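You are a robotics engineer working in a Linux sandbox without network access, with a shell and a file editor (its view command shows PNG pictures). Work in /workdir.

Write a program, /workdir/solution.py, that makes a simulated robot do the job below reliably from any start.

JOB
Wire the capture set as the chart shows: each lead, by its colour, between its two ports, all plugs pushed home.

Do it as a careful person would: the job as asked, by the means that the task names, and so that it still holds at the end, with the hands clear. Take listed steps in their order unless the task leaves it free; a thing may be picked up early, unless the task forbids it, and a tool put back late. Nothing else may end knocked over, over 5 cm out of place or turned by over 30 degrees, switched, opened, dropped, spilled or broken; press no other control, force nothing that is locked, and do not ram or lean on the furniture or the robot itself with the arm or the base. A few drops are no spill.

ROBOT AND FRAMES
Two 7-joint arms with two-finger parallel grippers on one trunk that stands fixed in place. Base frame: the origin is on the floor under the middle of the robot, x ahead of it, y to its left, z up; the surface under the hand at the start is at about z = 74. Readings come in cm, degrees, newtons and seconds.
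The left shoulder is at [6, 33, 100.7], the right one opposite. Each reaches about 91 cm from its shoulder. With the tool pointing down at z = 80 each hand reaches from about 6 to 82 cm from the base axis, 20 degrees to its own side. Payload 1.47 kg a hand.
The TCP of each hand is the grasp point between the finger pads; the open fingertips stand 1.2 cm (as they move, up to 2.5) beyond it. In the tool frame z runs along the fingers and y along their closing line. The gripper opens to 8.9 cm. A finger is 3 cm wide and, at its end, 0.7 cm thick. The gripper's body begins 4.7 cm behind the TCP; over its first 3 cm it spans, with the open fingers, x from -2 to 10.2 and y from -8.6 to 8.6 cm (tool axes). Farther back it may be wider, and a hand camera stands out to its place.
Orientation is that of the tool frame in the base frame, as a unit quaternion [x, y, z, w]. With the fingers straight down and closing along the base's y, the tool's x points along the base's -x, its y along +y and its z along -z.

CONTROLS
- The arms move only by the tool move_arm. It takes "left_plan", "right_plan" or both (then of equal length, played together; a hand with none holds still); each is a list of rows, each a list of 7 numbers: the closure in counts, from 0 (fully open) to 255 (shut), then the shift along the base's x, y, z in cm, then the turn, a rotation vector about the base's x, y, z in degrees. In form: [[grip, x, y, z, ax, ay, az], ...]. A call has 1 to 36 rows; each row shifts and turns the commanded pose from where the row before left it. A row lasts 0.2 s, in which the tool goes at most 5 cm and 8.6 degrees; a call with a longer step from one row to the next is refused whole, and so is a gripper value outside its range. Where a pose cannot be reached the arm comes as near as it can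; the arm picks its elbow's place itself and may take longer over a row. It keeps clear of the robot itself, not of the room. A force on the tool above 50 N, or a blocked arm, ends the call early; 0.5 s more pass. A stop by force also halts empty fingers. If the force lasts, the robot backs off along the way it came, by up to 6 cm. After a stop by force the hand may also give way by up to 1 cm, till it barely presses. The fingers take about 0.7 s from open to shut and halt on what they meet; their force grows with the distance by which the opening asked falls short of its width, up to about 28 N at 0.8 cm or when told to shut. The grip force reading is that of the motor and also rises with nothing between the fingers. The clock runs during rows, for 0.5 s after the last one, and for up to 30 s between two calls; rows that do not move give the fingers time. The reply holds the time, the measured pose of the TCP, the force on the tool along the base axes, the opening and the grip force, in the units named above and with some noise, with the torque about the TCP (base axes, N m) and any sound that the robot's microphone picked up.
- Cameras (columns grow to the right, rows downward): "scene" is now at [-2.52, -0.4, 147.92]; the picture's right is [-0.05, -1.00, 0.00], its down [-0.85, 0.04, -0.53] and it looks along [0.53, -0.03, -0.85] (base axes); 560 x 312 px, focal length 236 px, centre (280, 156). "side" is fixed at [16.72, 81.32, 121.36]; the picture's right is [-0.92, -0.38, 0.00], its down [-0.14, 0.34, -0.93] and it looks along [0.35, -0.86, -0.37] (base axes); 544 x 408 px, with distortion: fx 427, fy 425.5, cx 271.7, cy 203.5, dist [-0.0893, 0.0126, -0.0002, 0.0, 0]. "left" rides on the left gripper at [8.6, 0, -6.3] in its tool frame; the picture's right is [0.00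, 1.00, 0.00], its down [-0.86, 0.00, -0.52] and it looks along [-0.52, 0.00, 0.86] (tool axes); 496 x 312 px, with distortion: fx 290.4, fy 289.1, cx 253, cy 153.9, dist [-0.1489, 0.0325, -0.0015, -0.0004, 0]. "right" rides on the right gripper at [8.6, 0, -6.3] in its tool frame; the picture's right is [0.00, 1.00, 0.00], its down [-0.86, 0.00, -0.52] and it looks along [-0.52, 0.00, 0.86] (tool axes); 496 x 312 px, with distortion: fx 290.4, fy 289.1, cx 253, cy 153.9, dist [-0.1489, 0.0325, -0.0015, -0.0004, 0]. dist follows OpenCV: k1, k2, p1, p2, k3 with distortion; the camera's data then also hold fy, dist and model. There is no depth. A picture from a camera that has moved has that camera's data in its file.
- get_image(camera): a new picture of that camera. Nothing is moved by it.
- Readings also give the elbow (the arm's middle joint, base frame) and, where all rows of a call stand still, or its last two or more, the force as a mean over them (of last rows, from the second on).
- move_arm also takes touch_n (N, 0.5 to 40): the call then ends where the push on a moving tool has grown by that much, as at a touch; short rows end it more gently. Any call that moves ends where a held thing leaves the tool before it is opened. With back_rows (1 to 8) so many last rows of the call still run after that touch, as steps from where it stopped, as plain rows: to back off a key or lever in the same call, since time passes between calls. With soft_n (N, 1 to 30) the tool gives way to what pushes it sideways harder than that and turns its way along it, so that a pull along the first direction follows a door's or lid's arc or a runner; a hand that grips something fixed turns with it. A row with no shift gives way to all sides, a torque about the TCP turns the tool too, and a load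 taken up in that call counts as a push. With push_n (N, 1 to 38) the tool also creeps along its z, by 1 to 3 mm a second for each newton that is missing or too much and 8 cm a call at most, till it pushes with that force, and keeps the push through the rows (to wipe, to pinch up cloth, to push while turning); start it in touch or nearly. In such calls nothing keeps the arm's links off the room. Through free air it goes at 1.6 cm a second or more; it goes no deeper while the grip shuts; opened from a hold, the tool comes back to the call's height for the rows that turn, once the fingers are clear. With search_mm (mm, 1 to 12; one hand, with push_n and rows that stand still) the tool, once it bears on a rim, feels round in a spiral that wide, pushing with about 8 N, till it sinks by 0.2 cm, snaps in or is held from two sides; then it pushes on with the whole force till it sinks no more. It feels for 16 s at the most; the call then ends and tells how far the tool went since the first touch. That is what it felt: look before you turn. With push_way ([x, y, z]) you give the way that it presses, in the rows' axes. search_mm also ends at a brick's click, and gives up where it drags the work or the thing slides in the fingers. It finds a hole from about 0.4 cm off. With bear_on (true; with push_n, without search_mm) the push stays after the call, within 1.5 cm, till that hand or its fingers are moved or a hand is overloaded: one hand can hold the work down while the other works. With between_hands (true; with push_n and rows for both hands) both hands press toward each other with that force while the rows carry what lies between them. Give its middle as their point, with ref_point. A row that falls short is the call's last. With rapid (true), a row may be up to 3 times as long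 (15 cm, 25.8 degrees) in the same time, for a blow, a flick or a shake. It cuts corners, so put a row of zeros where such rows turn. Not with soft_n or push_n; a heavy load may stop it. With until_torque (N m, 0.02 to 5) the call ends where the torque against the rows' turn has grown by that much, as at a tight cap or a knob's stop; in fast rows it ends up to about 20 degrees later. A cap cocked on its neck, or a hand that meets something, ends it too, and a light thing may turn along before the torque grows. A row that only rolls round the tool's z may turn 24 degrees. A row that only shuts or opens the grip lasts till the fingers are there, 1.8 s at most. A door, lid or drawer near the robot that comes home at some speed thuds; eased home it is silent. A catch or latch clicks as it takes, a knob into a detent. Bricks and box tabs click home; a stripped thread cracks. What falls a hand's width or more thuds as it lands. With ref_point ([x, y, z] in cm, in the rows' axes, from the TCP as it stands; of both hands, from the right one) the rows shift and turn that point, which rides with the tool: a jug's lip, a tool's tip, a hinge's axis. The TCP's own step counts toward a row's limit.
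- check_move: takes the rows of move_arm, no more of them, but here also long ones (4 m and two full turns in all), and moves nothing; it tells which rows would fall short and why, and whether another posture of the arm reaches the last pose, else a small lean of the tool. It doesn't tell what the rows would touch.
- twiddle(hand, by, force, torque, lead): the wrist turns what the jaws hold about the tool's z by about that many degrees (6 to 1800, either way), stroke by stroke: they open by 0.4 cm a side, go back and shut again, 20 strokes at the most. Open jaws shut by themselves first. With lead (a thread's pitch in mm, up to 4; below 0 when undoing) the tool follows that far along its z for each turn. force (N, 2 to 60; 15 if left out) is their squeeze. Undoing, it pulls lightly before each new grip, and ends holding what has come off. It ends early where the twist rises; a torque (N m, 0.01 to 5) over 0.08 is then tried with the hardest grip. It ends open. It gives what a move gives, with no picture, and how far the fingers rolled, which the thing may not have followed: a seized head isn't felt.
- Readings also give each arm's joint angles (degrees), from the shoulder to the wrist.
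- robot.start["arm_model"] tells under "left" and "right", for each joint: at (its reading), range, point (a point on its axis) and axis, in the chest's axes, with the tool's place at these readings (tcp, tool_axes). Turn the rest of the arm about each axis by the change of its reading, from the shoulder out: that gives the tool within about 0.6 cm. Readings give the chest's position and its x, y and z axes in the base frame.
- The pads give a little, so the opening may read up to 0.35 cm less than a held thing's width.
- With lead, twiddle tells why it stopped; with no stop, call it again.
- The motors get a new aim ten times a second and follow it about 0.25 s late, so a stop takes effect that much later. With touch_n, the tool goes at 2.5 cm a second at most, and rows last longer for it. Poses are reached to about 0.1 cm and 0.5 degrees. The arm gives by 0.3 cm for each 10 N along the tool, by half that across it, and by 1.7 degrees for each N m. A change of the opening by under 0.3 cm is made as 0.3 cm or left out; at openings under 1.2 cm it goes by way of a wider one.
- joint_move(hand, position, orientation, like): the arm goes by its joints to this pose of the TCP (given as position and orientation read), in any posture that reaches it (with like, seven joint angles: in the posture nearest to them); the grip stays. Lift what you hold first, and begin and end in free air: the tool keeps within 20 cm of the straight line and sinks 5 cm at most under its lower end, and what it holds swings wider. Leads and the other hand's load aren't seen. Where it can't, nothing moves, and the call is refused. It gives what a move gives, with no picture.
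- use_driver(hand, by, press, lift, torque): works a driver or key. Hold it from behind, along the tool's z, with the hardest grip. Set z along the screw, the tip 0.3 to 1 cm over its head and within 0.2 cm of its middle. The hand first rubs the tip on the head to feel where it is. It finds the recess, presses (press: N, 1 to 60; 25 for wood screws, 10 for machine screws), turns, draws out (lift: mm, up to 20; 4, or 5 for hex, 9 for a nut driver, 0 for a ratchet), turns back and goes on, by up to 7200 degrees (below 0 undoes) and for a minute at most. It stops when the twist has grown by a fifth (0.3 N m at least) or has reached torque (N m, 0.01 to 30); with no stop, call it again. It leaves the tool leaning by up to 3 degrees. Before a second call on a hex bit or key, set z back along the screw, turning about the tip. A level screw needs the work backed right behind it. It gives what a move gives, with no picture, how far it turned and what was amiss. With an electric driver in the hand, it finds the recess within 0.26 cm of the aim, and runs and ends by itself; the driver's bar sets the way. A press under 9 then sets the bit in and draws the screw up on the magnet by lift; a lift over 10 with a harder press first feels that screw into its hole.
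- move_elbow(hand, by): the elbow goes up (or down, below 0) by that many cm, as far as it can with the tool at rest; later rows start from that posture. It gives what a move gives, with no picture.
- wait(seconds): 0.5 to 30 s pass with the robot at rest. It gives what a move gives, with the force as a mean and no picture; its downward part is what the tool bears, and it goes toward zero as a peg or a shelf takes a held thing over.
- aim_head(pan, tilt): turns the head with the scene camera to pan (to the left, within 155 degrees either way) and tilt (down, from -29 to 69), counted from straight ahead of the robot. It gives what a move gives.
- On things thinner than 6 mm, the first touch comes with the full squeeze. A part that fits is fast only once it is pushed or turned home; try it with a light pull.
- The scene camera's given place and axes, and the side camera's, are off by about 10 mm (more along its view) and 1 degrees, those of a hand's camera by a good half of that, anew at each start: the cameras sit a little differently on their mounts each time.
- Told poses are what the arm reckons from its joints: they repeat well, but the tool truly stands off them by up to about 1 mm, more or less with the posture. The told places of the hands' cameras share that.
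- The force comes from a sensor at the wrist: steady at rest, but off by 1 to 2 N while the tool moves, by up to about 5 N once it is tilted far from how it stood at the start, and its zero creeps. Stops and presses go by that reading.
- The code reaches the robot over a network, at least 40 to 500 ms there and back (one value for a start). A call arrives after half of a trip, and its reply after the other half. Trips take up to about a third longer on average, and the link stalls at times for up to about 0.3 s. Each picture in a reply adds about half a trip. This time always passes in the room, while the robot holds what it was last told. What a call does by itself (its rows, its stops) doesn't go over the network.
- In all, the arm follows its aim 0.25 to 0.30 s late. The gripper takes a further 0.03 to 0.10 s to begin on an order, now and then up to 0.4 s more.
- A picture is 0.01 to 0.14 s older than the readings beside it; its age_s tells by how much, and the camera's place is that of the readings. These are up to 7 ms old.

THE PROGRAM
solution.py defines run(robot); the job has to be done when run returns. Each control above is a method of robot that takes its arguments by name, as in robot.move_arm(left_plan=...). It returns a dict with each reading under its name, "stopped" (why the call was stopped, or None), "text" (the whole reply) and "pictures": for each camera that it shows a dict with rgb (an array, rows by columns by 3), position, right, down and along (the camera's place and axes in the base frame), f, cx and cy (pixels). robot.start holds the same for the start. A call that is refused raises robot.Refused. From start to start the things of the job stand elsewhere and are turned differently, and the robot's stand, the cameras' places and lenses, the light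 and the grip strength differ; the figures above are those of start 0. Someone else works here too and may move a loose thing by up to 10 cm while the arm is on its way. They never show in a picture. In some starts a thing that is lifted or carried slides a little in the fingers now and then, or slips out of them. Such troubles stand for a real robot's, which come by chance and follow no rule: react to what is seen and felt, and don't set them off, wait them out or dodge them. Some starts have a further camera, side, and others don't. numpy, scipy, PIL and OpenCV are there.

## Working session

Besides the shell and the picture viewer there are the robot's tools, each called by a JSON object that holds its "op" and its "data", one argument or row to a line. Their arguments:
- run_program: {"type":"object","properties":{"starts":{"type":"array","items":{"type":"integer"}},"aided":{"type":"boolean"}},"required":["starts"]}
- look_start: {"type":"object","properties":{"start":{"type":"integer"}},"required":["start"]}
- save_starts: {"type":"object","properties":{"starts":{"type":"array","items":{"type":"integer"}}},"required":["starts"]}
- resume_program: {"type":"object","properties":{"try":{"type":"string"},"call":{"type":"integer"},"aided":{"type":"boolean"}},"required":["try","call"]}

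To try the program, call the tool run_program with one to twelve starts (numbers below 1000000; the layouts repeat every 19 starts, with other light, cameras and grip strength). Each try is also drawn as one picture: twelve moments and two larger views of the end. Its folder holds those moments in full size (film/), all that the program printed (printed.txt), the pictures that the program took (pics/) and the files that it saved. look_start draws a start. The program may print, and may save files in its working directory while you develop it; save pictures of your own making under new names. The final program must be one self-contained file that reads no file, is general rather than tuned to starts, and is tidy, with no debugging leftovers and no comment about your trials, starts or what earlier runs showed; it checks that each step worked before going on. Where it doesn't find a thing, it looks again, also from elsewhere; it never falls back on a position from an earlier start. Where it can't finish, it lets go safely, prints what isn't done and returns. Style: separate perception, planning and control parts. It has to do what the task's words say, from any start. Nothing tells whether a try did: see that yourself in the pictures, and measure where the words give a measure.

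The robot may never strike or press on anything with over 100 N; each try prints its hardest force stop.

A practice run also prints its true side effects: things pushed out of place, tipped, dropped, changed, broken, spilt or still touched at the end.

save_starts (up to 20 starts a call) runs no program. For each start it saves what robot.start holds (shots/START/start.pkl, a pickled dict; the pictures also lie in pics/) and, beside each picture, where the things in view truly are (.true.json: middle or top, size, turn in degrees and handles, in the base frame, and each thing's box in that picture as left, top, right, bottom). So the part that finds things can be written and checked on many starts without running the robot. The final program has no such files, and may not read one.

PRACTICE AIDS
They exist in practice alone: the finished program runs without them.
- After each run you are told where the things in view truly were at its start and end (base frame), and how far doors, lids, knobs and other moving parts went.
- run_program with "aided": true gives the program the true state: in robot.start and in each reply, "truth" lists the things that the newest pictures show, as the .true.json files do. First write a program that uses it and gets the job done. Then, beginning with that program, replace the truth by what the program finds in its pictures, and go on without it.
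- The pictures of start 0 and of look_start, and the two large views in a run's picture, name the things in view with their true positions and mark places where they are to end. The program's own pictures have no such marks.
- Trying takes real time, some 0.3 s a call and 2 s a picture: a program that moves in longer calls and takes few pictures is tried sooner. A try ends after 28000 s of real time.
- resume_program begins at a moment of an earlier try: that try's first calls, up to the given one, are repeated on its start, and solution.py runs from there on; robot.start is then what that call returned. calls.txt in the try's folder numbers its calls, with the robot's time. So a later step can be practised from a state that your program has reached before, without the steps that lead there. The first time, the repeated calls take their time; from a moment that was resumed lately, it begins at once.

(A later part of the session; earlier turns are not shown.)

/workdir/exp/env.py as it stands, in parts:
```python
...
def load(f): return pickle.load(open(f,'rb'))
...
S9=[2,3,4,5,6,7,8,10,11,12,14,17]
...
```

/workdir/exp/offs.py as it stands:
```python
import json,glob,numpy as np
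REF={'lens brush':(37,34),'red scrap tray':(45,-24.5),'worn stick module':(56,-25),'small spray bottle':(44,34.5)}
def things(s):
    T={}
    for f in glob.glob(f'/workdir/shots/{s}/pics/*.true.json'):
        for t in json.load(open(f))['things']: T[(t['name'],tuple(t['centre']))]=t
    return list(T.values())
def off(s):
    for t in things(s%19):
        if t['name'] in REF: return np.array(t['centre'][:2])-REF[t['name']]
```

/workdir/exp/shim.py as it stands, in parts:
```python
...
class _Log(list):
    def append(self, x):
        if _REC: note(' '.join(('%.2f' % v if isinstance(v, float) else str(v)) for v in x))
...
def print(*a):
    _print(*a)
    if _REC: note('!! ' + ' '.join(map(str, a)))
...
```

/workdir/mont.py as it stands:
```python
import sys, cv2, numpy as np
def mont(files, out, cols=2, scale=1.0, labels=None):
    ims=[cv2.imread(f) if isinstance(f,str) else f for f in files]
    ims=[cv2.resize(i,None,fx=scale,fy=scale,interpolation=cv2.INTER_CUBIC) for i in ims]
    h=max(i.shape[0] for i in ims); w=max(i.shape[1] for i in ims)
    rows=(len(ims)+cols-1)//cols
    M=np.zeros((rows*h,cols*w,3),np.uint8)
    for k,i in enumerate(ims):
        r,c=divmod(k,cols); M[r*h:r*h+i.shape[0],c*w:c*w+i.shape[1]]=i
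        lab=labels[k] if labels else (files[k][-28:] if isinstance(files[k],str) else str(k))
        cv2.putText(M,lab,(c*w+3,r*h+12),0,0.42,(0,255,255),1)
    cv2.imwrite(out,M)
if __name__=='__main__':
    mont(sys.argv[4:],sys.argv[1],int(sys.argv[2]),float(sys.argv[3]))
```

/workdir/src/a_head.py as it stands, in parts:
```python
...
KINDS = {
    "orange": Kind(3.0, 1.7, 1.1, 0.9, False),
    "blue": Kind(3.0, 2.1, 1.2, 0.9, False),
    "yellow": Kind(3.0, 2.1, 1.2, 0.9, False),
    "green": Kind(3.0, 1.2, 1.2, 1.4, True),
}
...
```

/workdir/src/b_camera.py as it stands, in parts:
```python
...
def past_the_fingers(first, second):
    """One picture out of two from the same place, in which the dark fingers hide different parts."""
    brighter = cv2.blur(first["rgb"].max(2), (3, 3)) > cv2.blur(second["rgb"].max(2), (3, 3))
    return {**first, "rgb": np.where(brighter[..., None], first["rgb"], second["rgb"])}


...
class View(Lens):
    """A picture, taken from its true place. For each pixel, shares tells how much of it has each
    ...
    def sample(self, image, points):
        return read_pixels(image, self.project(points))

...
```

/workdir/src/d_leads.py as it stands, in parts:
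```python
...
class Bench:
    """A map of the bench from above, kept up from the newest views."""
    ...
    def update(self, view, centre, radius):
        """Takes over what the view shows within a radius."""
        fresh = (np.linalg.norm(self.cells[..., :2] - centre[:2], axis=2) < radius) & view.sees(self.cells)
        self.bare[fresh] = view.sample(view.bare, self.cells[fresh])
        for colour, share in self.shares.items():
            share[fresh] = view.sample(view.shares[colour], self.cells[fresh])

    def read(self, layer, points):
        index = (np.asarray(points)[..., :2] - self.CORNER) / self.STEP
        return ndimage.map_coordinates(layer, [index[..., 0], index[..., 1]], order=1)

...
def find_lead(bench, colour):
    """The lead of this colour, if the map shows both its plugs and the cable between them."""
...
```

View /workdir/v/a.png

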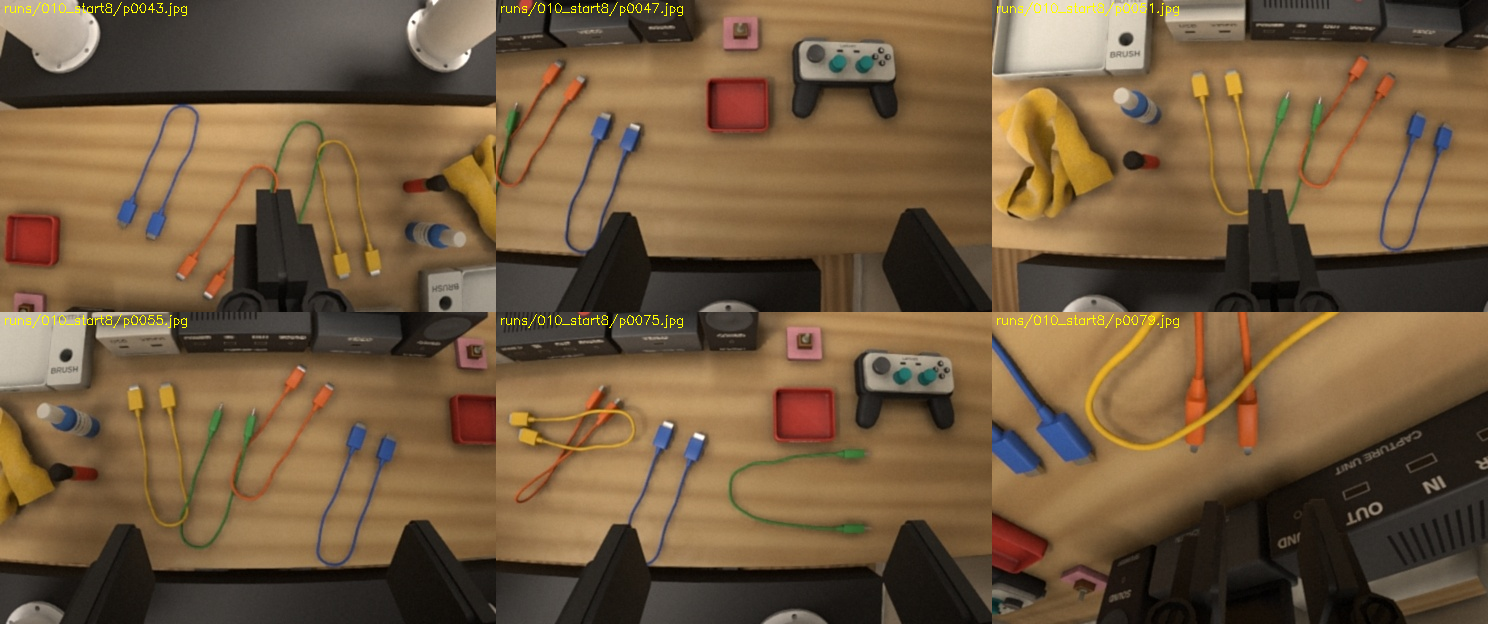

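```bash
cd /workdir && for s in 1 11; do echo start $s; grep -E "PLUG|push|seat|home|fit|truth|face" runs/010_start$s/notes.txt | cut -c1-140 | sed 's/stopped in row.*hand): //' ; done; cat exp/*.py | grep -n "search_mm" | head -20; ls exp
```

```text
start 1
  46   64.6 face 55.03 table 73.90 z 77.20 y [ 28.41  23.66  17.56  13.36   9.16   4.96  -4.24 -14.44]
  95  157.6 == PLUG orange [43.7 14.4] -6 -> 28.4
 100  170.1 fit left [43.94 14.29 74.45] -4.01 0.14 [ 0.24 -0.11  0.  ]
 103  174.4 truth [([43.95, 14.23, 74.5], -4.0, 90), ([44.75, 5.41, 74.5], -1.0, 90)]
 107  184.0 push [0.14 0.01 0.12] snap [0.89, -0.01, 0.21] it sank and bears again, or is held from two sides;
 111  187.6 seat [-0.09  0.01  0.  ] 0.22 0.02
 111  187.6 home True [([53.45, 28.4, 77.3], 0.0, 87), ([45.27, 6.19, 74.5], -59.0, 90)]
 117  197.7 == PLUG orange [45.07  6.47] -60 -> 17.6
 122  210.6 fit right [45.21  6.27 74.45] -58.60 0.03 [ 0.14 -0.2   0.  ]
 125  214.9 truth [([53.45, 28.4, 77.3], 0.0, 87), ([45.27, 6.19, 74.5], -59.0, 90)]
 129  231.6 push [0.2  0.01 0.24] None [1.0, -0.05, 0.35] it sank and bears again, or is held from two sides;
 133  235.2 seat [-0.32 -0.01  0.  ] 0.03 0.03
 133  235.2 home True [([53.45, 28.4, 77.3], 0.0, 88), ([53.25, 17.5, 77.3], 0.0, 87)]
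 160  288.6 == PLUG blue [44.2 12.2] 0 -> 23.7
 164  297.9 fit left [44.26 12.   74.5 ] -2.85 0.01 [ 0.06 -0.2   0.  ]
 167  302.3 truth [([44.15, 11.92, 74.6], -3.0, 90), ([44.55, 3.38, 74.6], 2.0, 90)]
 171  312.8 push [ 0.19 -0.02  0.14] snap [0.85, -0.04, 0.15] it sank and bears again, or is held from two sid
 175  316.4 seat [ 0.04 -0.01  0.  ] 0.16 0.01
 175  316.4 home True [([53.45, 23.6, 77.3], 0.0, 86), ([45.12, 3.85, 74.6], -52.0, 90)]
 181  326.2 == PLUG blue [45.1  3.9] -54 -> 13.4
 186  337.2 fit right [45.17  3.82 74.5 ] -52.30 0.01 [ 0.07 -0.08  0.  ]
 189  341.5 truth [([53.45, 23.6, 77.3], 0.0, 86), ([45.12, 3.85, 74.6], -52.0, 90)]
 193  361.7 push [ 0.73 -0.02  0.32] None [1.43, -0.1, 0.36] it sank and bears again, or is held from two sid
 197  365.3 seat [-0.21 -0.02  0.  ] -0.23 0.01
 197  365.3 home True [([53.45, 23.6, 77.3], 0.0, 87), ([53.25, 13.3, 77.3], 0.0, 87)]
start 11
  46   66.4 face 60.02 table 73.86 z 77.11 y [ 13.4   8.6   2.5  -1.7  -5.9 -10.1 -19.3 -29.5]
  70  117.6 == PLUG orange [48.4 -9.2] -24 -> 13.4
  74  126.5 fit right [48.39 -9.45 74.41] -22.89 0.01 [-0.01 -0.25  0.  ]
  77  130.6 truth [([48.39, -9.42, 74.5], -23.0, 90), ([46.49, -13.82, 74.5], -23.0, 90)]
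  81  144.2 push [0.21 0.04 0.28] snap [0.95, 0.0, 0.31] it sank and bears again, or is held from two sides; 
  85  148.5 seat [-0.06 -0.01  0.  ] 0.10 0.03
  85  148.5 home True [([58.45, 13.4, 77.3], 0.0, 86), ([46.99, -11.16, 74.5], -76.0, 90)]
  91  157.9 == PLUG orange [ 47.  -11.2] -78 -> 2.5
  95  165.8 fit right [ 47.01 -11.13  74.41] -75.83 0.01 [0.01 0.07 0.  ]
  98  170.5 truth [([58.45, 13.4, 77.3], 0.0, 86), ([46.99, -11.16, 74.5], -76.0, 90)]
 102  182.5 push [0.33 0.05 0.24] snap [1.0, 0.01, 0.33] it sank and bears again, or is held from two sides; 
 106  186.2 seat [0.   0.03 0.  ] 0.17 0.04
 106  186.2 home True [([58.45, 13.4, 77.3], 0.0, 87), ([58.45, 2.5, 77.3], 0.0, 86)]
 132  237.1 == PLUG blue [49.4 -7.8] -6 -> 8.6
 136  246.5 fit right [49.34 -7.86 74.46] -6.10 0.01 [-0.06 -0.06  0.  ]
 139  250.8 truth [([49.25, -7.85, 74.6], -6.0, 90), ([49.45, -16.48, 74.6], -2.0, 90)]
 143  263.9 push [0.12 0.08 0.09] snap [0.83, 0.0, 0.14] it sank and bears again, or is held from two sides; 
 147  267.9 seat [0.01 0.04 0.  ] -0.04 0.00
 147  267.9 home True [([58.45, 8.6, 77.3], 0.0, 87), ([49.8, -15.3, 74.6], -64.0, 90)]
 153  277.1 == PLUG blue [ 49.8 -15.4] -66 -> -1.7
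 157  285.1 fit right [ 49.79 -15.35  74.46] -64.78 0.01 [-0.01  0.05  0.  ]
 160  289.6 truth [([58.45, 8.6, 77.3], 0.0, 87), ([49.8, -15.3, 74.6], -64.0, 90)]
 164  302.7 push [0.23 0.01 0.18] snap [0.84, -0.03, 0.17] it sank and bears again, or is held from two sides
 168  306.4 seat [0.09 0.04 0.  ] -0.04 0.02
 168  306.4 home True [([58.45, 8.6, 77.3], 0.0, 88), ([58.45, -1.7, 77.3], 0.0, 86)]
 335  626.7 == PLUG green [ 41.9 -46.4] 18 -> -10.1
 340  644.3 == PLUG green [ 41.9 -46.4] 18 -> -10.1
 347  664.3 == PLUG green [ 41.9 -46.4] 18 -> -10.1
 352  682.2 == PLUG green [ 41.9 -46.4] 18 -> -10.1
351:        r=s.call('move_arm',**{h+'_plan':[[255,0,0,0,0,0,0]]*3},push_n=25,push_way=[1,0,0],search_mm=5,show=False); brief(r,h)
arm0.py
arm1.py
cal.pkl
cal.py
env.py
geo.py
lib.py
mounts.pkl
mounts1.0.pkl
mounts1.6.pkl
mounts2.2.pkl
offs.py
p1.py
proto.py
replay.py
shim.py
```

```bash
cd /workdir && grep -vE "down|gap|truth|seat|home|push|fit" runs/010_start11/notes.txt | cut -c1-200 | sed 's/np.float64//g' | awk 'NR<12 || /green/ || (NR>50)' | head -70
```

```text
  46   66.4 face 60.02 table 73.86 z 77.11 y [ 13.4   8.6   2.5  -1.7  -5.9 -10.1 -19.3 -29.5]
  50   70.1 survey o:[[46, -14, -24], [48, -9, -24]] b:[[54, -27, -6], [54, -32, -6]] y:[[35, 39, 102], [41, 27, -138]] g:[[54, -13, 6], [55, -18, 6]]
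  50   70.1 9.79 1023 ((3, 14), (0, -2), (1, 8), (1, -2), (2, 7), (2, -2), (3, 4), (3, -2))
  50   70.1 == CARRY green -> [ 36.52 -36.5 ] -90
  70  117.6 survey o:[[48, -9, -24], [46, -14, -24]] b:[[54, -27, -6], [54, -32, -6]] y:[[35, 39, 102], [41, 27, -138]] g:[[42, -38, 96], [37, -52, -12]]
  70  117.6 6.74 210 ((0, -2), (1, 8), (1, -2), (2, 7), (2, -2), (3, 4), (3, -2))
  70  117.6 == PLUG orange [48.4 -9.2] -24 -> 13.4
  91  157.9 survey o:[[47, -11, -78], [60, 15, 0]] b:[[54, -27, -6], [54, -32, -6]] y:[[35, 39, 102], [41, 27, -138]] g:[[42, -38, 96], [37, -52, -12]]
  91  157.9 == PLUG orange [ 47.  -11.2] -78 -> 2.5
 112  195.5 survey b:[[54, -27, -6], [54, -32, -6]] y:[[35, 39, 102], [41, 27, -144]] g:[[42, -38, 96], [37, -52, -12]]
 112  195.5 5.10 190 ((0, 8), (0, -2), (1, 7), (1, -2), (2, 4), (2, -2))
 314  571.7 == CARRY green -> [ 36.52 -36.5 ] -90
 335  626.7 survey y:[[55, -18, -48], [32, -19, -96]] g:[[32, -49, 0], [42, -46, 18]]
 335  626.7 19.44 14 ((1, -2), (0, 5), (0, -2))
 335  626.7 == PLUG green [ 41.9 -46.4] 18 -> -10.1
 335  626.7 !! Setback: no hand reaches both the green plug and its port
 340  644.3 survey y:[[55, -18, -48], [32, -19, -96]] g:[[32, -49, 0], [42, -46, 18]]
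 340  644.3 20.24 14 ((1, -2), (0, 5), (0, -2))
 340  644.3 == PLUG green [ 41.9 -46.4] 18 -> -10.1
 340  644.3 !! Setback: no hand reaches both the green plug and its port
 347  664.3 survey y:[[34, -12, 60], [32, -19, -96]] g:[[42, -46, 18], [32, -49, 0]]
 347  664.3 21.04 14 ((1, -2), (0, 5), (0, -2))
 347  664.3 == PLUG green [ 41.9 -46.4] 18 -> -10.1
 347  664.3 !! Setback: no hand reaches both the green plug and its port
 352  682.2 survey y:[[34, -12, 60], [32, -19, -96]] g:[[32, -49, 0], [42, -46, 18]]
 352  682.2 21.84 14 ((1, -2), (0, 5), (0, -2))
 352  682.2 == PLUG green [ 41.9 -46.4] 18 -> -10.1
 352  682.2 !! Setback: no hand reaches both the green plug and its port
 359  701.4 survey y:[[55, -18, -48], [32, -19, -96]] g:[[42, -46, 18], [32, -49, 0]]
 359  701.4 21.86 14 ((1, 5), (1, -2), (0, 5), (0, -2))
 359  701.4 == CARRY green -> [ 36.52 -62.5 ] 90
 379  756.6 survey y:[[55, -18, -48], [32, -19, -180]] g:[[31, -53, -168], [41, -50, -180]]
 379  756.6 22.11 12 ((1, 4), (1, -2), (0, 4), (0, -2))
 379  756.6 == CARRY green -> [ 36.52 -62.5 ] 90
 399  806.5 survey y:[[55, -18, -48], [32, -19, -180]] g:[[41, -51, -180], [31, -53, -168]]
 399  806.5 22.11 12 ((1, 4), (1, -2), (0, 4), (0, -2))
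 399  806.5 == CARRY green -> [ 36.52 -62.5 ] 90
 419  856.7 survey y:[[55, -18, -48], [32, -19, -90]] g:[[32, -52, -168], [41, -51, -180]]
 419  856.7 22.11 22 ((1, 5), (1, -2), (0, 5), (0, -2))
 419  856.7 == CARRY green -> [ 36.52 -62.5 ] 90
 439  906.1 survey y:[[55, -18, -48], [32, -19, -96]] g:[[41, -50, 174], [32, -52, -168]]
 439  906.1 22.11 14 ((1, 5), (1, -2), (0, 5), (0, -2))
 439  906.1 == CARRY green -> [ 36.52 -62.5 ] 90
 459  955.8 survey y:[[55, -18, -48], [32, -19, -96]] g:[[32, -52, -168], [41, -51, -180]]
 459  955.8 22.11 22 ((1, 5), (1, -2), (0, 5), (0, -2))
 459  955.8 == CARRY green -> [ 36.52 -62.5 ] 90
 479 1003.9 survey y:[[34, -12, 60], [32, -19, -96]] g:[[31, -53, -162], [41, -51, -180]]
 479 1003.9 22.11 22 ((1, 5), (1, -2), (0, 5), (0, -2))
 479 1003.9 == CARRY green -> [ 36.52 -62.5 ] 90
```

```bash
cd /workdir && sed -n 1,12p runs/010_start11/notes.txt | cut -c1-220| sed 's/np.float64//g'; ls runs/010_start11 | head -34 | tr '\n' ' '; cd runs/010_start11; python3 ../../mont.py ../../v/a.png 3 1.0 p0050.jpg $(ls p005[2-9].jpg p006*.jpg p0070.jpg | head -3) p0335.jpg p0379.jpg
```

```text
  46   66.4 face 60.02 table 73.86 z 77.11 y [ 13.4   8.6   2.5  -1.7  -5.9 -10.1 -19.3 -29.5]
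  50   70.1 survey o:[[46, -14, -24], [48, -9, -24]] b:[[54, -27, -6], [54, -32, -6]] y:[[35, 39, 102], [41, 27, -138]] g:[[54, -13, 6], [55, -18, 6]]
  50   70.1 9.79 1023 ((3, 14), (0, -2), (1, 8), (1, -2), (2, 7), (2, -2), (3, 4), (3, -2))
  50   70.1 == CARRY green -> [ 36.52 -36.5 ] -90
  53   79.4 pinch right Pinch(point=array([53.58, -5.33, 74.16]), inward=(-198.1013389066723), quarter=90, gap=2.2, off_middle=0.0, cost=(-0.10222492472297168)) -251.90
  57   85.5 down [ 0.01 -0.02  0.09]
  59   87.8 gap 0.27
  70  117.6 survey o:[[48, -9, -24], [46, -14, -24]] b:[[54, -27, -6], [54, -32, -6]] y:[[35, 39, 102], [41, 27, -138]] g:[[42, -38, 96], [37, -52, -12]]
  70  117.6 6.74 210 ((0, -2), (1, 8), (1, -2), (2, 7), (2, -2), (3, 4), (3, -2))
  70  117.6 == PLUG orange [48.4 -9.2] -24 -> 13.4
  74  126.5 fit right [48.39 -9.45 74.41] -22.89 0.01 [-0.01 -0.25  0.  ]
  77  130.6 gap 1.72
calls.txt film film.png notes.txt p0004.jpg p0006.jpg p0008.jpg p0010.jpg p0018.jpg p0021.jpg p0025.jpg p0029.jpg p0033.jpg p0037.jpg p0040.jpg p0042.jpg p0044.jpg p0046.jpg p0048.jpg p0050.jpg p0053.jpg p0068.jpg p0070.jpg p0074.jpg p0085.jpg p0089.jpg p0091.jpg p0095.jpg p0106.jpg p0110.jpg p0112.jpg p0115.jpg p0130.jpg p0132.jpg 
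```

View /workdir/v/a.png

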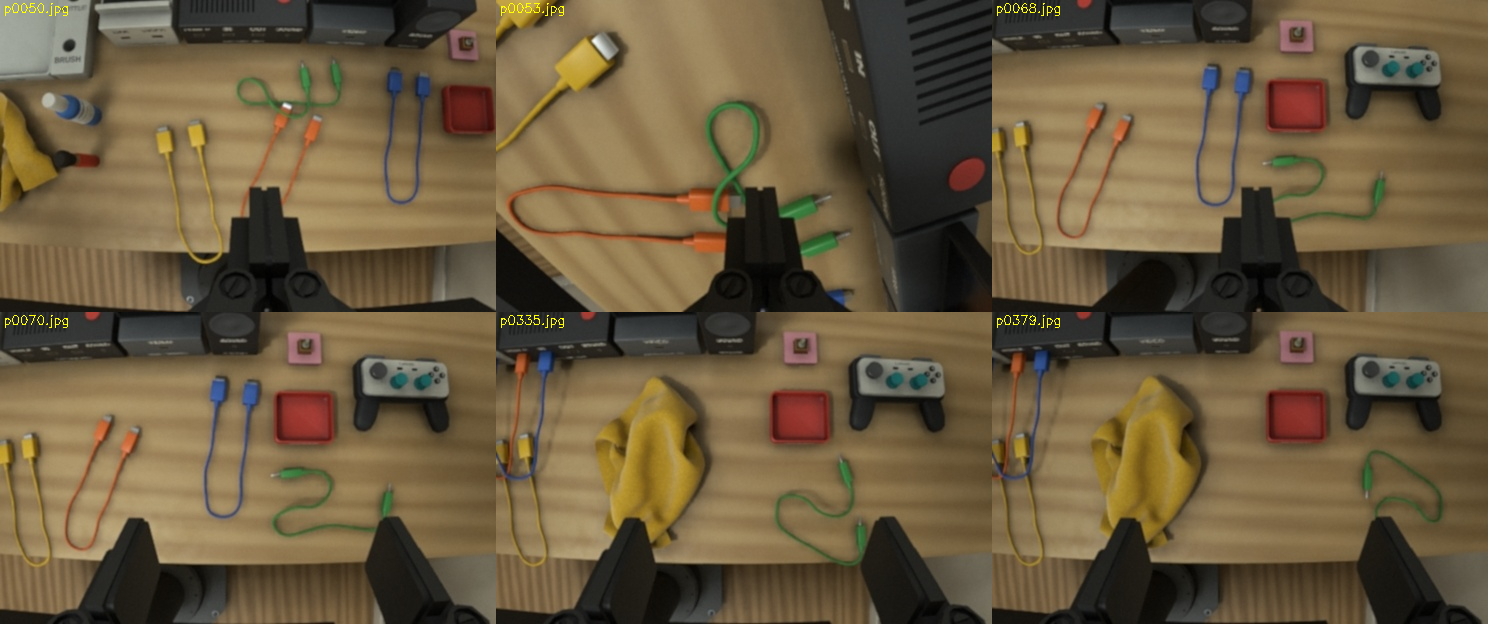

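```bash
cd /workdir && ls runs/010_start11/film runs/010_start11/pics | head -30; python3 - <<'E'
exec(open('/workdir/exp/env.py').read())
st,calls=load('runs/010_start11/record.pkl')
print(list(st['pictures']))
for i in list(range(56,68))+list(range(362,378)):
    n,k,r=calls[i]
    if n=='move_arm': print(i+1,len(k['right_plan']) if 'right_plan' in k else 'L',np.round(r['right_position'],1),np.round(Rotation.from_quat(r['right_orientation']).as_euler('zyx',degrees=True)),r['right_finger_gap'],r['right_contact_force'],r['clock'])
    else: print(i+1,n)
E
```

```text
runs/010_start11/film:
00_0s.png
01_41s.png
02_86s.png
03_114s.png
04_174s.png
05_243s.png
06_342s.png
07_475s.png
08_659s.png
09_774s.png
10_923s.png
11_1052s.png

runs/010_start11/pics:
000_left.json
000_left.png
000_right.json
000_right.png
000_scene.json
000_scene.png
000_side.json
000_side.png
005_right.json
005_right.png
007_right.json
007_right.png
010_right.json
010_right.png
012_right.json
['scene', 'right', 'left', 'side']
57 11 [53.6 -5.4 76.5] [ -72.   -0. -180.] 2.18 [0.1, 0.1, 0.5] 85.5
58 1 [53.6 -5.4 76.6] [ -72.   -0. -180.] 2.18 [0.2, 0.0, -0.1] 86.3
59 2 [53.6 -5.4 76.6] [ -72.   -0. -180.] 0.27 [-0.1, -0.1, 0.1] 87.8
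60 15 [ 54.3 -11.4 102. ] [ -72.   -0. -180.] 0.27 [-0.1, -0.3, -0.4] 91.4
61 36 [ 36.4 -53.6 101.9] [ 180.    0. -180.] 0.27 [-0.1, 0.2, -0.7] 99.2
62 28 [ 36.6 -36.5  77.1] [-180.    0.  180.] 0.27 [-2.6, -1.8, 7.2] 105.5
63 2 [ 36.6 -36.5  77.2] [-180.    0.  180.] 2.18 [-0.2, -0.1, 0.1] 107.8
64 2 [ 36.5 -36.5  79.9] [-180.   -0. -180.] 2.18 [0.2, -0.5, -0.3] 108.8
65 5 [ 36.5 -36.4  92.9] [-180.   -0. -180.] 2.18 [0.1, -0.2, 0.1] 110.6
66 joint_move
67 2 [ 37.4 -32.3 105.7] [  0.  34. 180.] 0.0 [-1.5, 0.4, -1.3] 115.9
68 get_image
363 2 [ 34.7 -36.6  84.7] [ 155.    0. -180.] 2.15 [0.0, -0.2, 0.1] 725.0
364 check_move
365 3 [ 36.  -36.3  78.9] [ 177.   -0. -180.] 2.15 [-0.2, -0.1, 0.1] 726.4
366 10 [ 36.1 -36.3  76.5] [ 177.   -0. -180.] 2.15 [-0.7, -0.2, 1.9] 729.1
367 1 [ 36.  -36.3  76.6] [ 177.   -0. -180.] 2.15 [-0.3, -0.1, 0.0] 729.9
368 2 [ 36.1 -36.3  76.6] [ 177.   -0. -180.] 0.31 [-0.2, -0.3, 0.2] 731.1
369 15 [ 36.6 -43.  102. ] [ 177.    0. -180.] 0.31 [-0.4, 0.0, -0.4] 734.8
370 28 [ 36.5 -45.4 101.9] [  -0.    0. -180.] 0.31 [-0.2, 0.0, -0.2] 741.0
371 28 [ 36.5 -62.5  76.8] [  0.  -0. 180.] 0.31 [-0.3, -0.1, 0.6] 747.3
372 2 [ 36.5 -62.6  76.8] [  0.  -0. 180.] 2.22 [-0.1, -0.2, 0.4] 748.8
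373 2 [ 36.4 -62.5  79.8] [  0.  -0. 180.] 2.22 [-0.2, -0.1, -0.1] 749.9
374 5 [ 36.5 -62.5  92.9] [  0.  -0. 180.] 2.22 [-0.1, 0.0, 0.1] 751.6
375 joint_move
376 2 [ 37.4 -32.2 105.7] [  0.  34. 180.] 0.0 [-1.3, 0.5, -0.9] 754.8
377 get_image
378 2 [ 37.4 -32.2 105.7] [  0.  34. 180.] 8.89 [-1.1, 0.5, -0.7] 756.6
```

View /workdir/runs/010_start11/film.png

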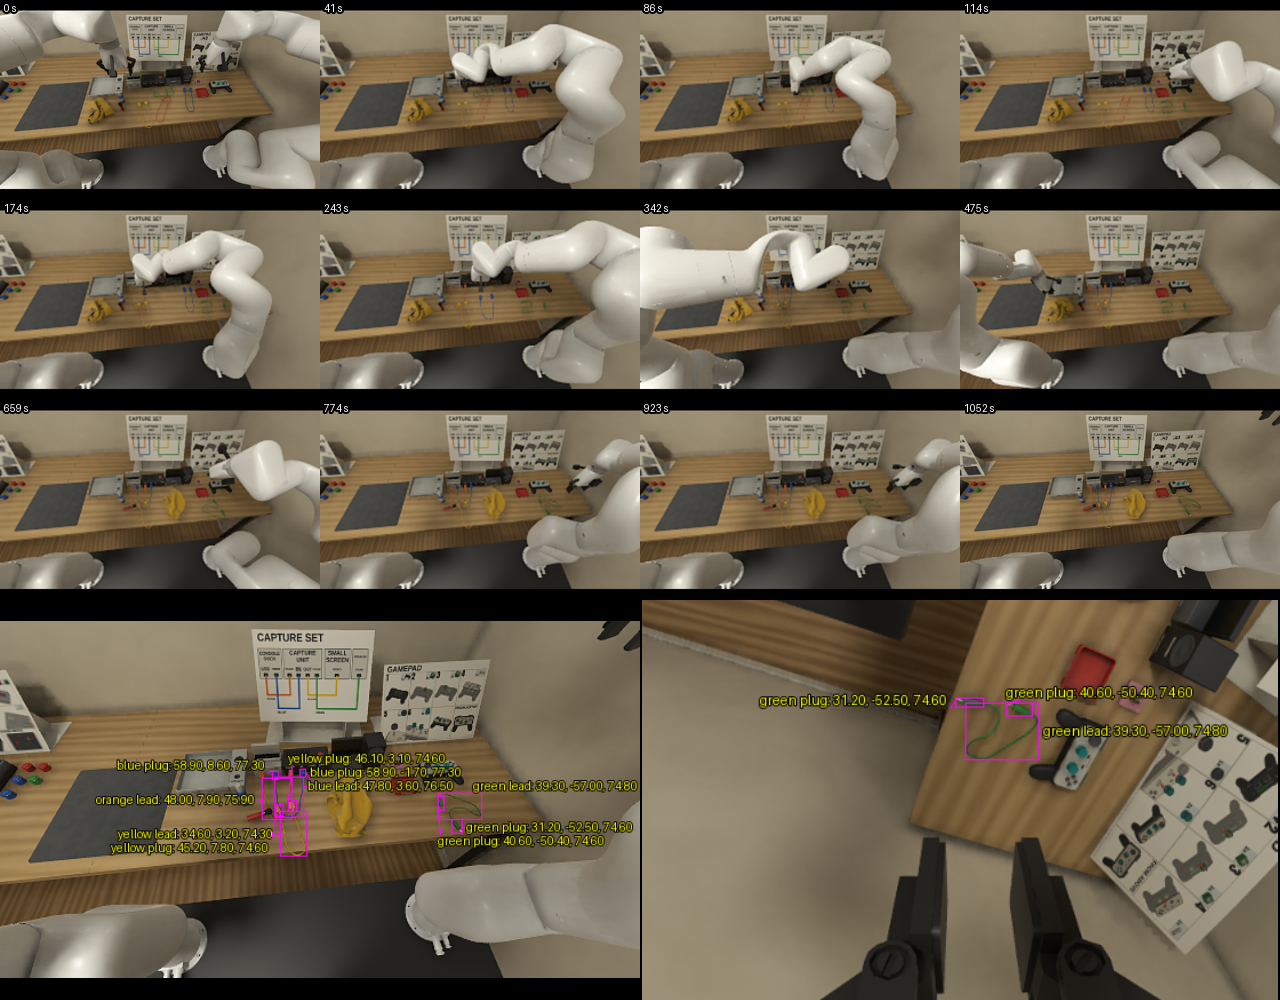

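```bash
cd /workdir && cat > solution.py <<'E'
import cv2, numpy as np
def run(robot):
    def shot(c,n):
        cv2.imwrite(n+'.png',robot.get_image(camera=c)['pictures'][c]['rgb'][...,::-1])
    shot('right','a0')
    robot.move_arm(right_plan=[[255,0,3,0,0,0,0]]*14+[[255,0,0,0,0,0,0]]*4)
    robot.aim_head(pan=-15,tilt=58)
    shot('right','a1'); shot('side','a2'); shot('scene','a3')
    robot.move_arm(right_plan=[[255,0,0,0,0,0,7.5]]*12+[[255,0,0,0,0,0,0]]*6)
    shot('right','a4'); shot('side','a5'); shot('scene','a6')
E
```

```text
(no output)
```

{"op": "resume_program", "data": {
  "try": "010_start11",
  "call": 62
}}

```text
start 11: the program ran to its end; ended at 117 s after 10 calls; force stops 0; side effects: cap orange lead is still touched; cap green lead is still touched; picture: runs/011_start11/film.png
truly, at the start (base frame, cm): orange lead middle [37.5, -7.5, 74.3]; orange plug middle [48.8, -9.6, 74.5], turned -113.0 degrees; orange plug middle [46.9, -14.0, 74.5], turned -113.0 degrees; blue lead middle [43.1, -28.2, 74.3]; blue plug middle [54.6, -27.1, 74.6], turned -96.0 degrees; blue plug middle [54.0, -31.8, 74.6], turned -96.0 degrees; yellow lead middle [34.6, 3.2, 74.3]; yellow plug middle [45.2, 7.8, 74.6], turned -79.0 degrees; yellow plug middle [46.1, 3.1, 74.6], turned -79.0 degrees; green lead middle [51.0, -9.8, 74.7]; green plug middle [55.1, -12.8, 74.6], turned -82.0 degrees; green plug middle [55.8, -17.6, 74.6], turned -82.0 degrees; lens brush middle [42.0, 19.0, 78.4], turned -90.0 degrees; small spray bottle middle [49.0, 19.5, 79.3], turned -90.0 degrees; red scrap tray middle [50.0, -39.5, 75.0], turned -90.0 degrees; direction disc middle [56.6, -50.2, 77.7], turned -90.0 degrees
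truly, at the end (base frame, cm): orange lead middle [38.1, -2.8, 74.3]; orange plug middle [47.5, -8.3, 74.5], turned -130.0 degrees; orange plug middle [46.6, -10.2, 74.5], turned -141.0 degrees; blue lead middle [44.3, -22.9, 74.3]; blue plug middle [54.7, -27.0, 74.6], turned -120.0 degrees; blue plug middle [52.7, -31.2, 74.6], turned -124.0 degrees; yellow lead middle [34.4, 4.0, 74.3]; yellow plug middle [45.2, 7.8, 74.6], turned -79.0 degrees; yellow plug middle [45.9, 3.1, 74.6], turned -84.0 degrees; green lead middle [38.4, -6.3, 76.3]; green plug middle [40.0, -6.7, 74.7], turned -30.0 degrees; green plug middle [41.5, -19.1, 74.6], turned -106.0 degrees; lens brush middle [42.0, 19.0, 78.4], turned -90.0 degrees; small spray bottle middle [49.0, 19.5, 79.3], turned -90.0 degrees; duster middle [41.4, 34.3, 76.1], its own corners [[33.3, 39.2, 74.3], [40.1, 33.7, 74.1], [37.3, 29.5, 76.2], [49.2, 45.3, 74.1]], 28% lying open; caddy middle [64.5, 32.2, 75.4], turned -90.0 degrees
```

```bash
cd /workdir && sed -n '1,6p;56,68p' runs/010_start11/calls.txt | cut -c1-150
```

```text
1 2.1 s joint_move
2 4.2 s joint_move
3 6.1 s joint_move
4 6.2 s get_image
5 7.9 s move_arm
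6 8.0 s get_image
56 82.8 s move_arm
57 85.5 s move_arm
58 86.3 s move_arm
59 87.8 s move_arm
60 91.4 s move_arm
61 99.2 s move_arm
62 105.5 s move_arm
63 107.8 s move_arm
64 108.8 s move_arm
65 110.6 s move_arm
66 114.4 s joint_move
67 115.9 s move_arm
68 116.0 s get_image
```

{"op": "resume_program", "data": {
  "try": "010_start11",
  "call": 61
}}

```text
start 11: the program ran to its end; ended at 110 s after 10 calls; force stops 0; side effects: cap green lead is still touched; picture: runs/012_start11/film.png
truly, at the start (base frame, cm): orange lead middle [37.5, -7.5, 74.3]; orange plug middle [48.8, -9.6, 74.5], turned -113.0 degrees; orange plug middle [46.9, -14.0, 74.5], turned -113.0 degrees; blue lead middle [43.1, -28.2, 74.3]; blue plug middle [54.6, -27.1, 74.6], turned -96.0 degrees; blue plug middle [54.0, -31.8, 74.6], turned -96.0 degrees; yellow lead middle [34.6, 3.2, 74.3]; yellow plug middle [45.2, 7.8, 74.6], turned -79.0 degrees; yellow plug middle [46.1, 3.1, 74.6], turned -79.0 degrees; green lead middle [51.0, -9.8, 74.7]; green plug middle [55.1, -12.8, 74.6], turned -82.0 degrees; green plug middle [55.8, -17.6, 74.6], turned -82.0 degrees; lens brush middle [42.0, 19.0, 78.4], turned -90.0 degrees; small spray bottle middle [49.0, 19.5, 79.3], turned -90.0 degrees; red scrap tray middle [50.0, -39.5, 75.0], turned -90.0 degrees; direction disc middle [56.6, -50.2, 77.7], turned -90.0 degrees
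truly, at the end (base frame, cm): orange lead middle [37.5, -7.5, 74.3]; orange plug middle [48.8, -9.6, 74.5], turned -113.0 degrees; orange plug middle [46.9, -14.0, 74.5], turned -113.0 degrees; blue lead middle [43.1, -28.2, 74.3]; blue plug middle [54.6, -27.1, 74.6], turned -96.0 degrees; blue plug middle [54.0, -31.8, 74.6], turned -96.0 degrees; yellow lead middle [34.6, 3.2, 74.3]; yellow plug middle [45.2, 7.8, 74.6], turned -79.0 degrees; yellow plug middle [46.1, 3.1, 74.6], turned -79.0 degrees; green lead middle [37.9, -10.8, 94.1]; green plug middle [34.1, -6.6, 89.8], turned 66.0 degrees; green plug middle [37.8, -10.9, 80.2], turned -49.0 degrees; lens brush middle [42.0, 19.0, 78.4], turned -90.0 degrees; small spray bottle middle [49.0, 19.5, 79.3], turned -90.0 degrees; red scrap tray middle [50.0, -39.5, 75.0], turned -90.0 degrees
```

```bash
cd /workdir/runs/012_start11 && python3 ../../mont.py ../../v/a.png 3 1.0 a0.png a1.png a4.png a2.png a5.png a3.png
```

```text
(no output)
```

View /workdir/v/a.png

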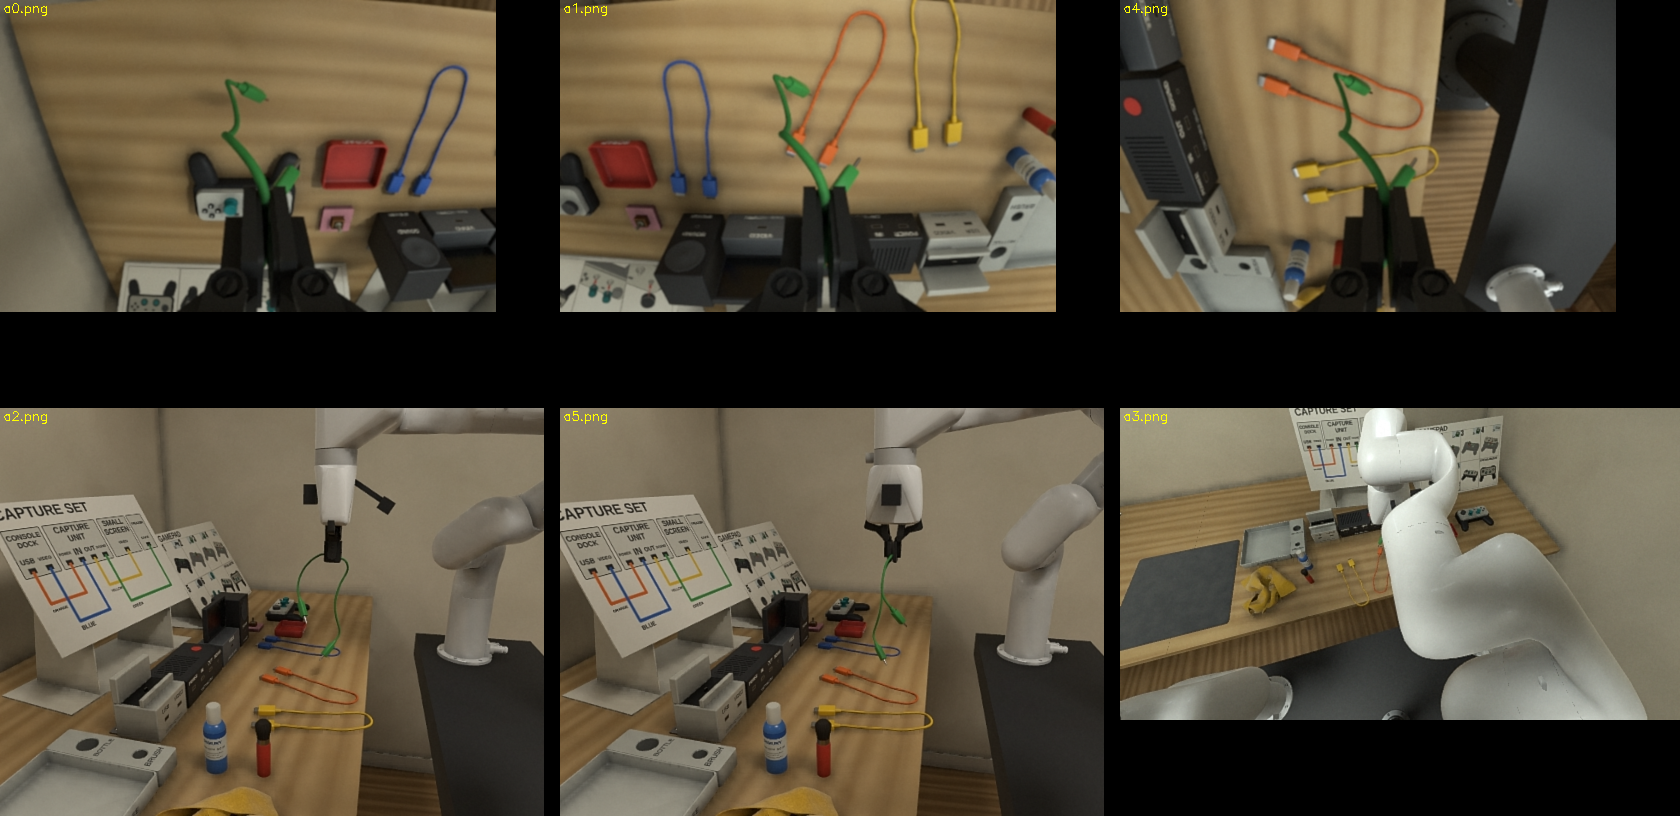

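```bash
cd /workdir && cat > /tmp/q.py <<'E'
exec(open('/workdir/exp/env.py').read())
M,W=load('exp/mounts.pkl')
ims=[]
for s in S9:
    h='r'; ox,oy=off(s); a=load(f'runs/009_start{s}/{h}sur0.pkl')
    v=View(past_the_fingers(a,load(f'runs/009_start{s}/{h}sur1.pkl')),M[s,h],W[s,h])
    b=Bench(74); b.update(v,v.origin,55)
    leads=[find_lead(b,c) for c in KINDS]
    k=8; box=(18,57,-24,32)
    y,x=np.meshgrid(np.arange(box[3],box[2],-1/k)+oy,np.arange(box[1],box[0],-1/k)+ox); G=np.dstack([x,y,x*0+74.3])
    im=np.dstack([v.sample(v.rgb[...,c].astype(float),G) for c in (2,1,0)]).clip(0,255).astype(np.uint8)
    P=lambda p:(int((box[3]+oy-p[1])*k),int((box[1]+ox-p[0])*k))
    for l in leads:
        cv2.circle(im,P(l.middle),3,(255,0,255),-1)
        for q in l.cable[:len(l.cable)//2:4]: cv2.circle(im,P(q),1,(255,255,255),-1)
    print(s,[round(len(l.cable)*.25,1) for l in leads])
    ims.append(im)
mont(ims,'v/a.png',4,labels=[str(s) for s in S9])
E
python3 /tmp/q.py
```

```text
2 [33.8, 34.5, 34.8, 35.0]
3 [34.5, 35.5, 33.5, 34.5]
4 [33.5, 35.5, 34.8, 35.8]
5 [34.2, 34.8, 33.5, 35.2]
6 [34.8, 35.2, 34.8, 35.0]
7 [34.8, 34.5, 34.8, 34.8]
8 [34.2, 35.0, 34.5, 34.5]
10 [34.2, 34.5, 34.2, 34.8]
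11 [34.0, 35.5, 34.5, 30.8]
12 [34.5, 35.0, 34.5, 34.8]
14 [34.2, 35.2, 34.2, 31.8]
17 [34.2, 34.8, 35.0, 35.2]
```

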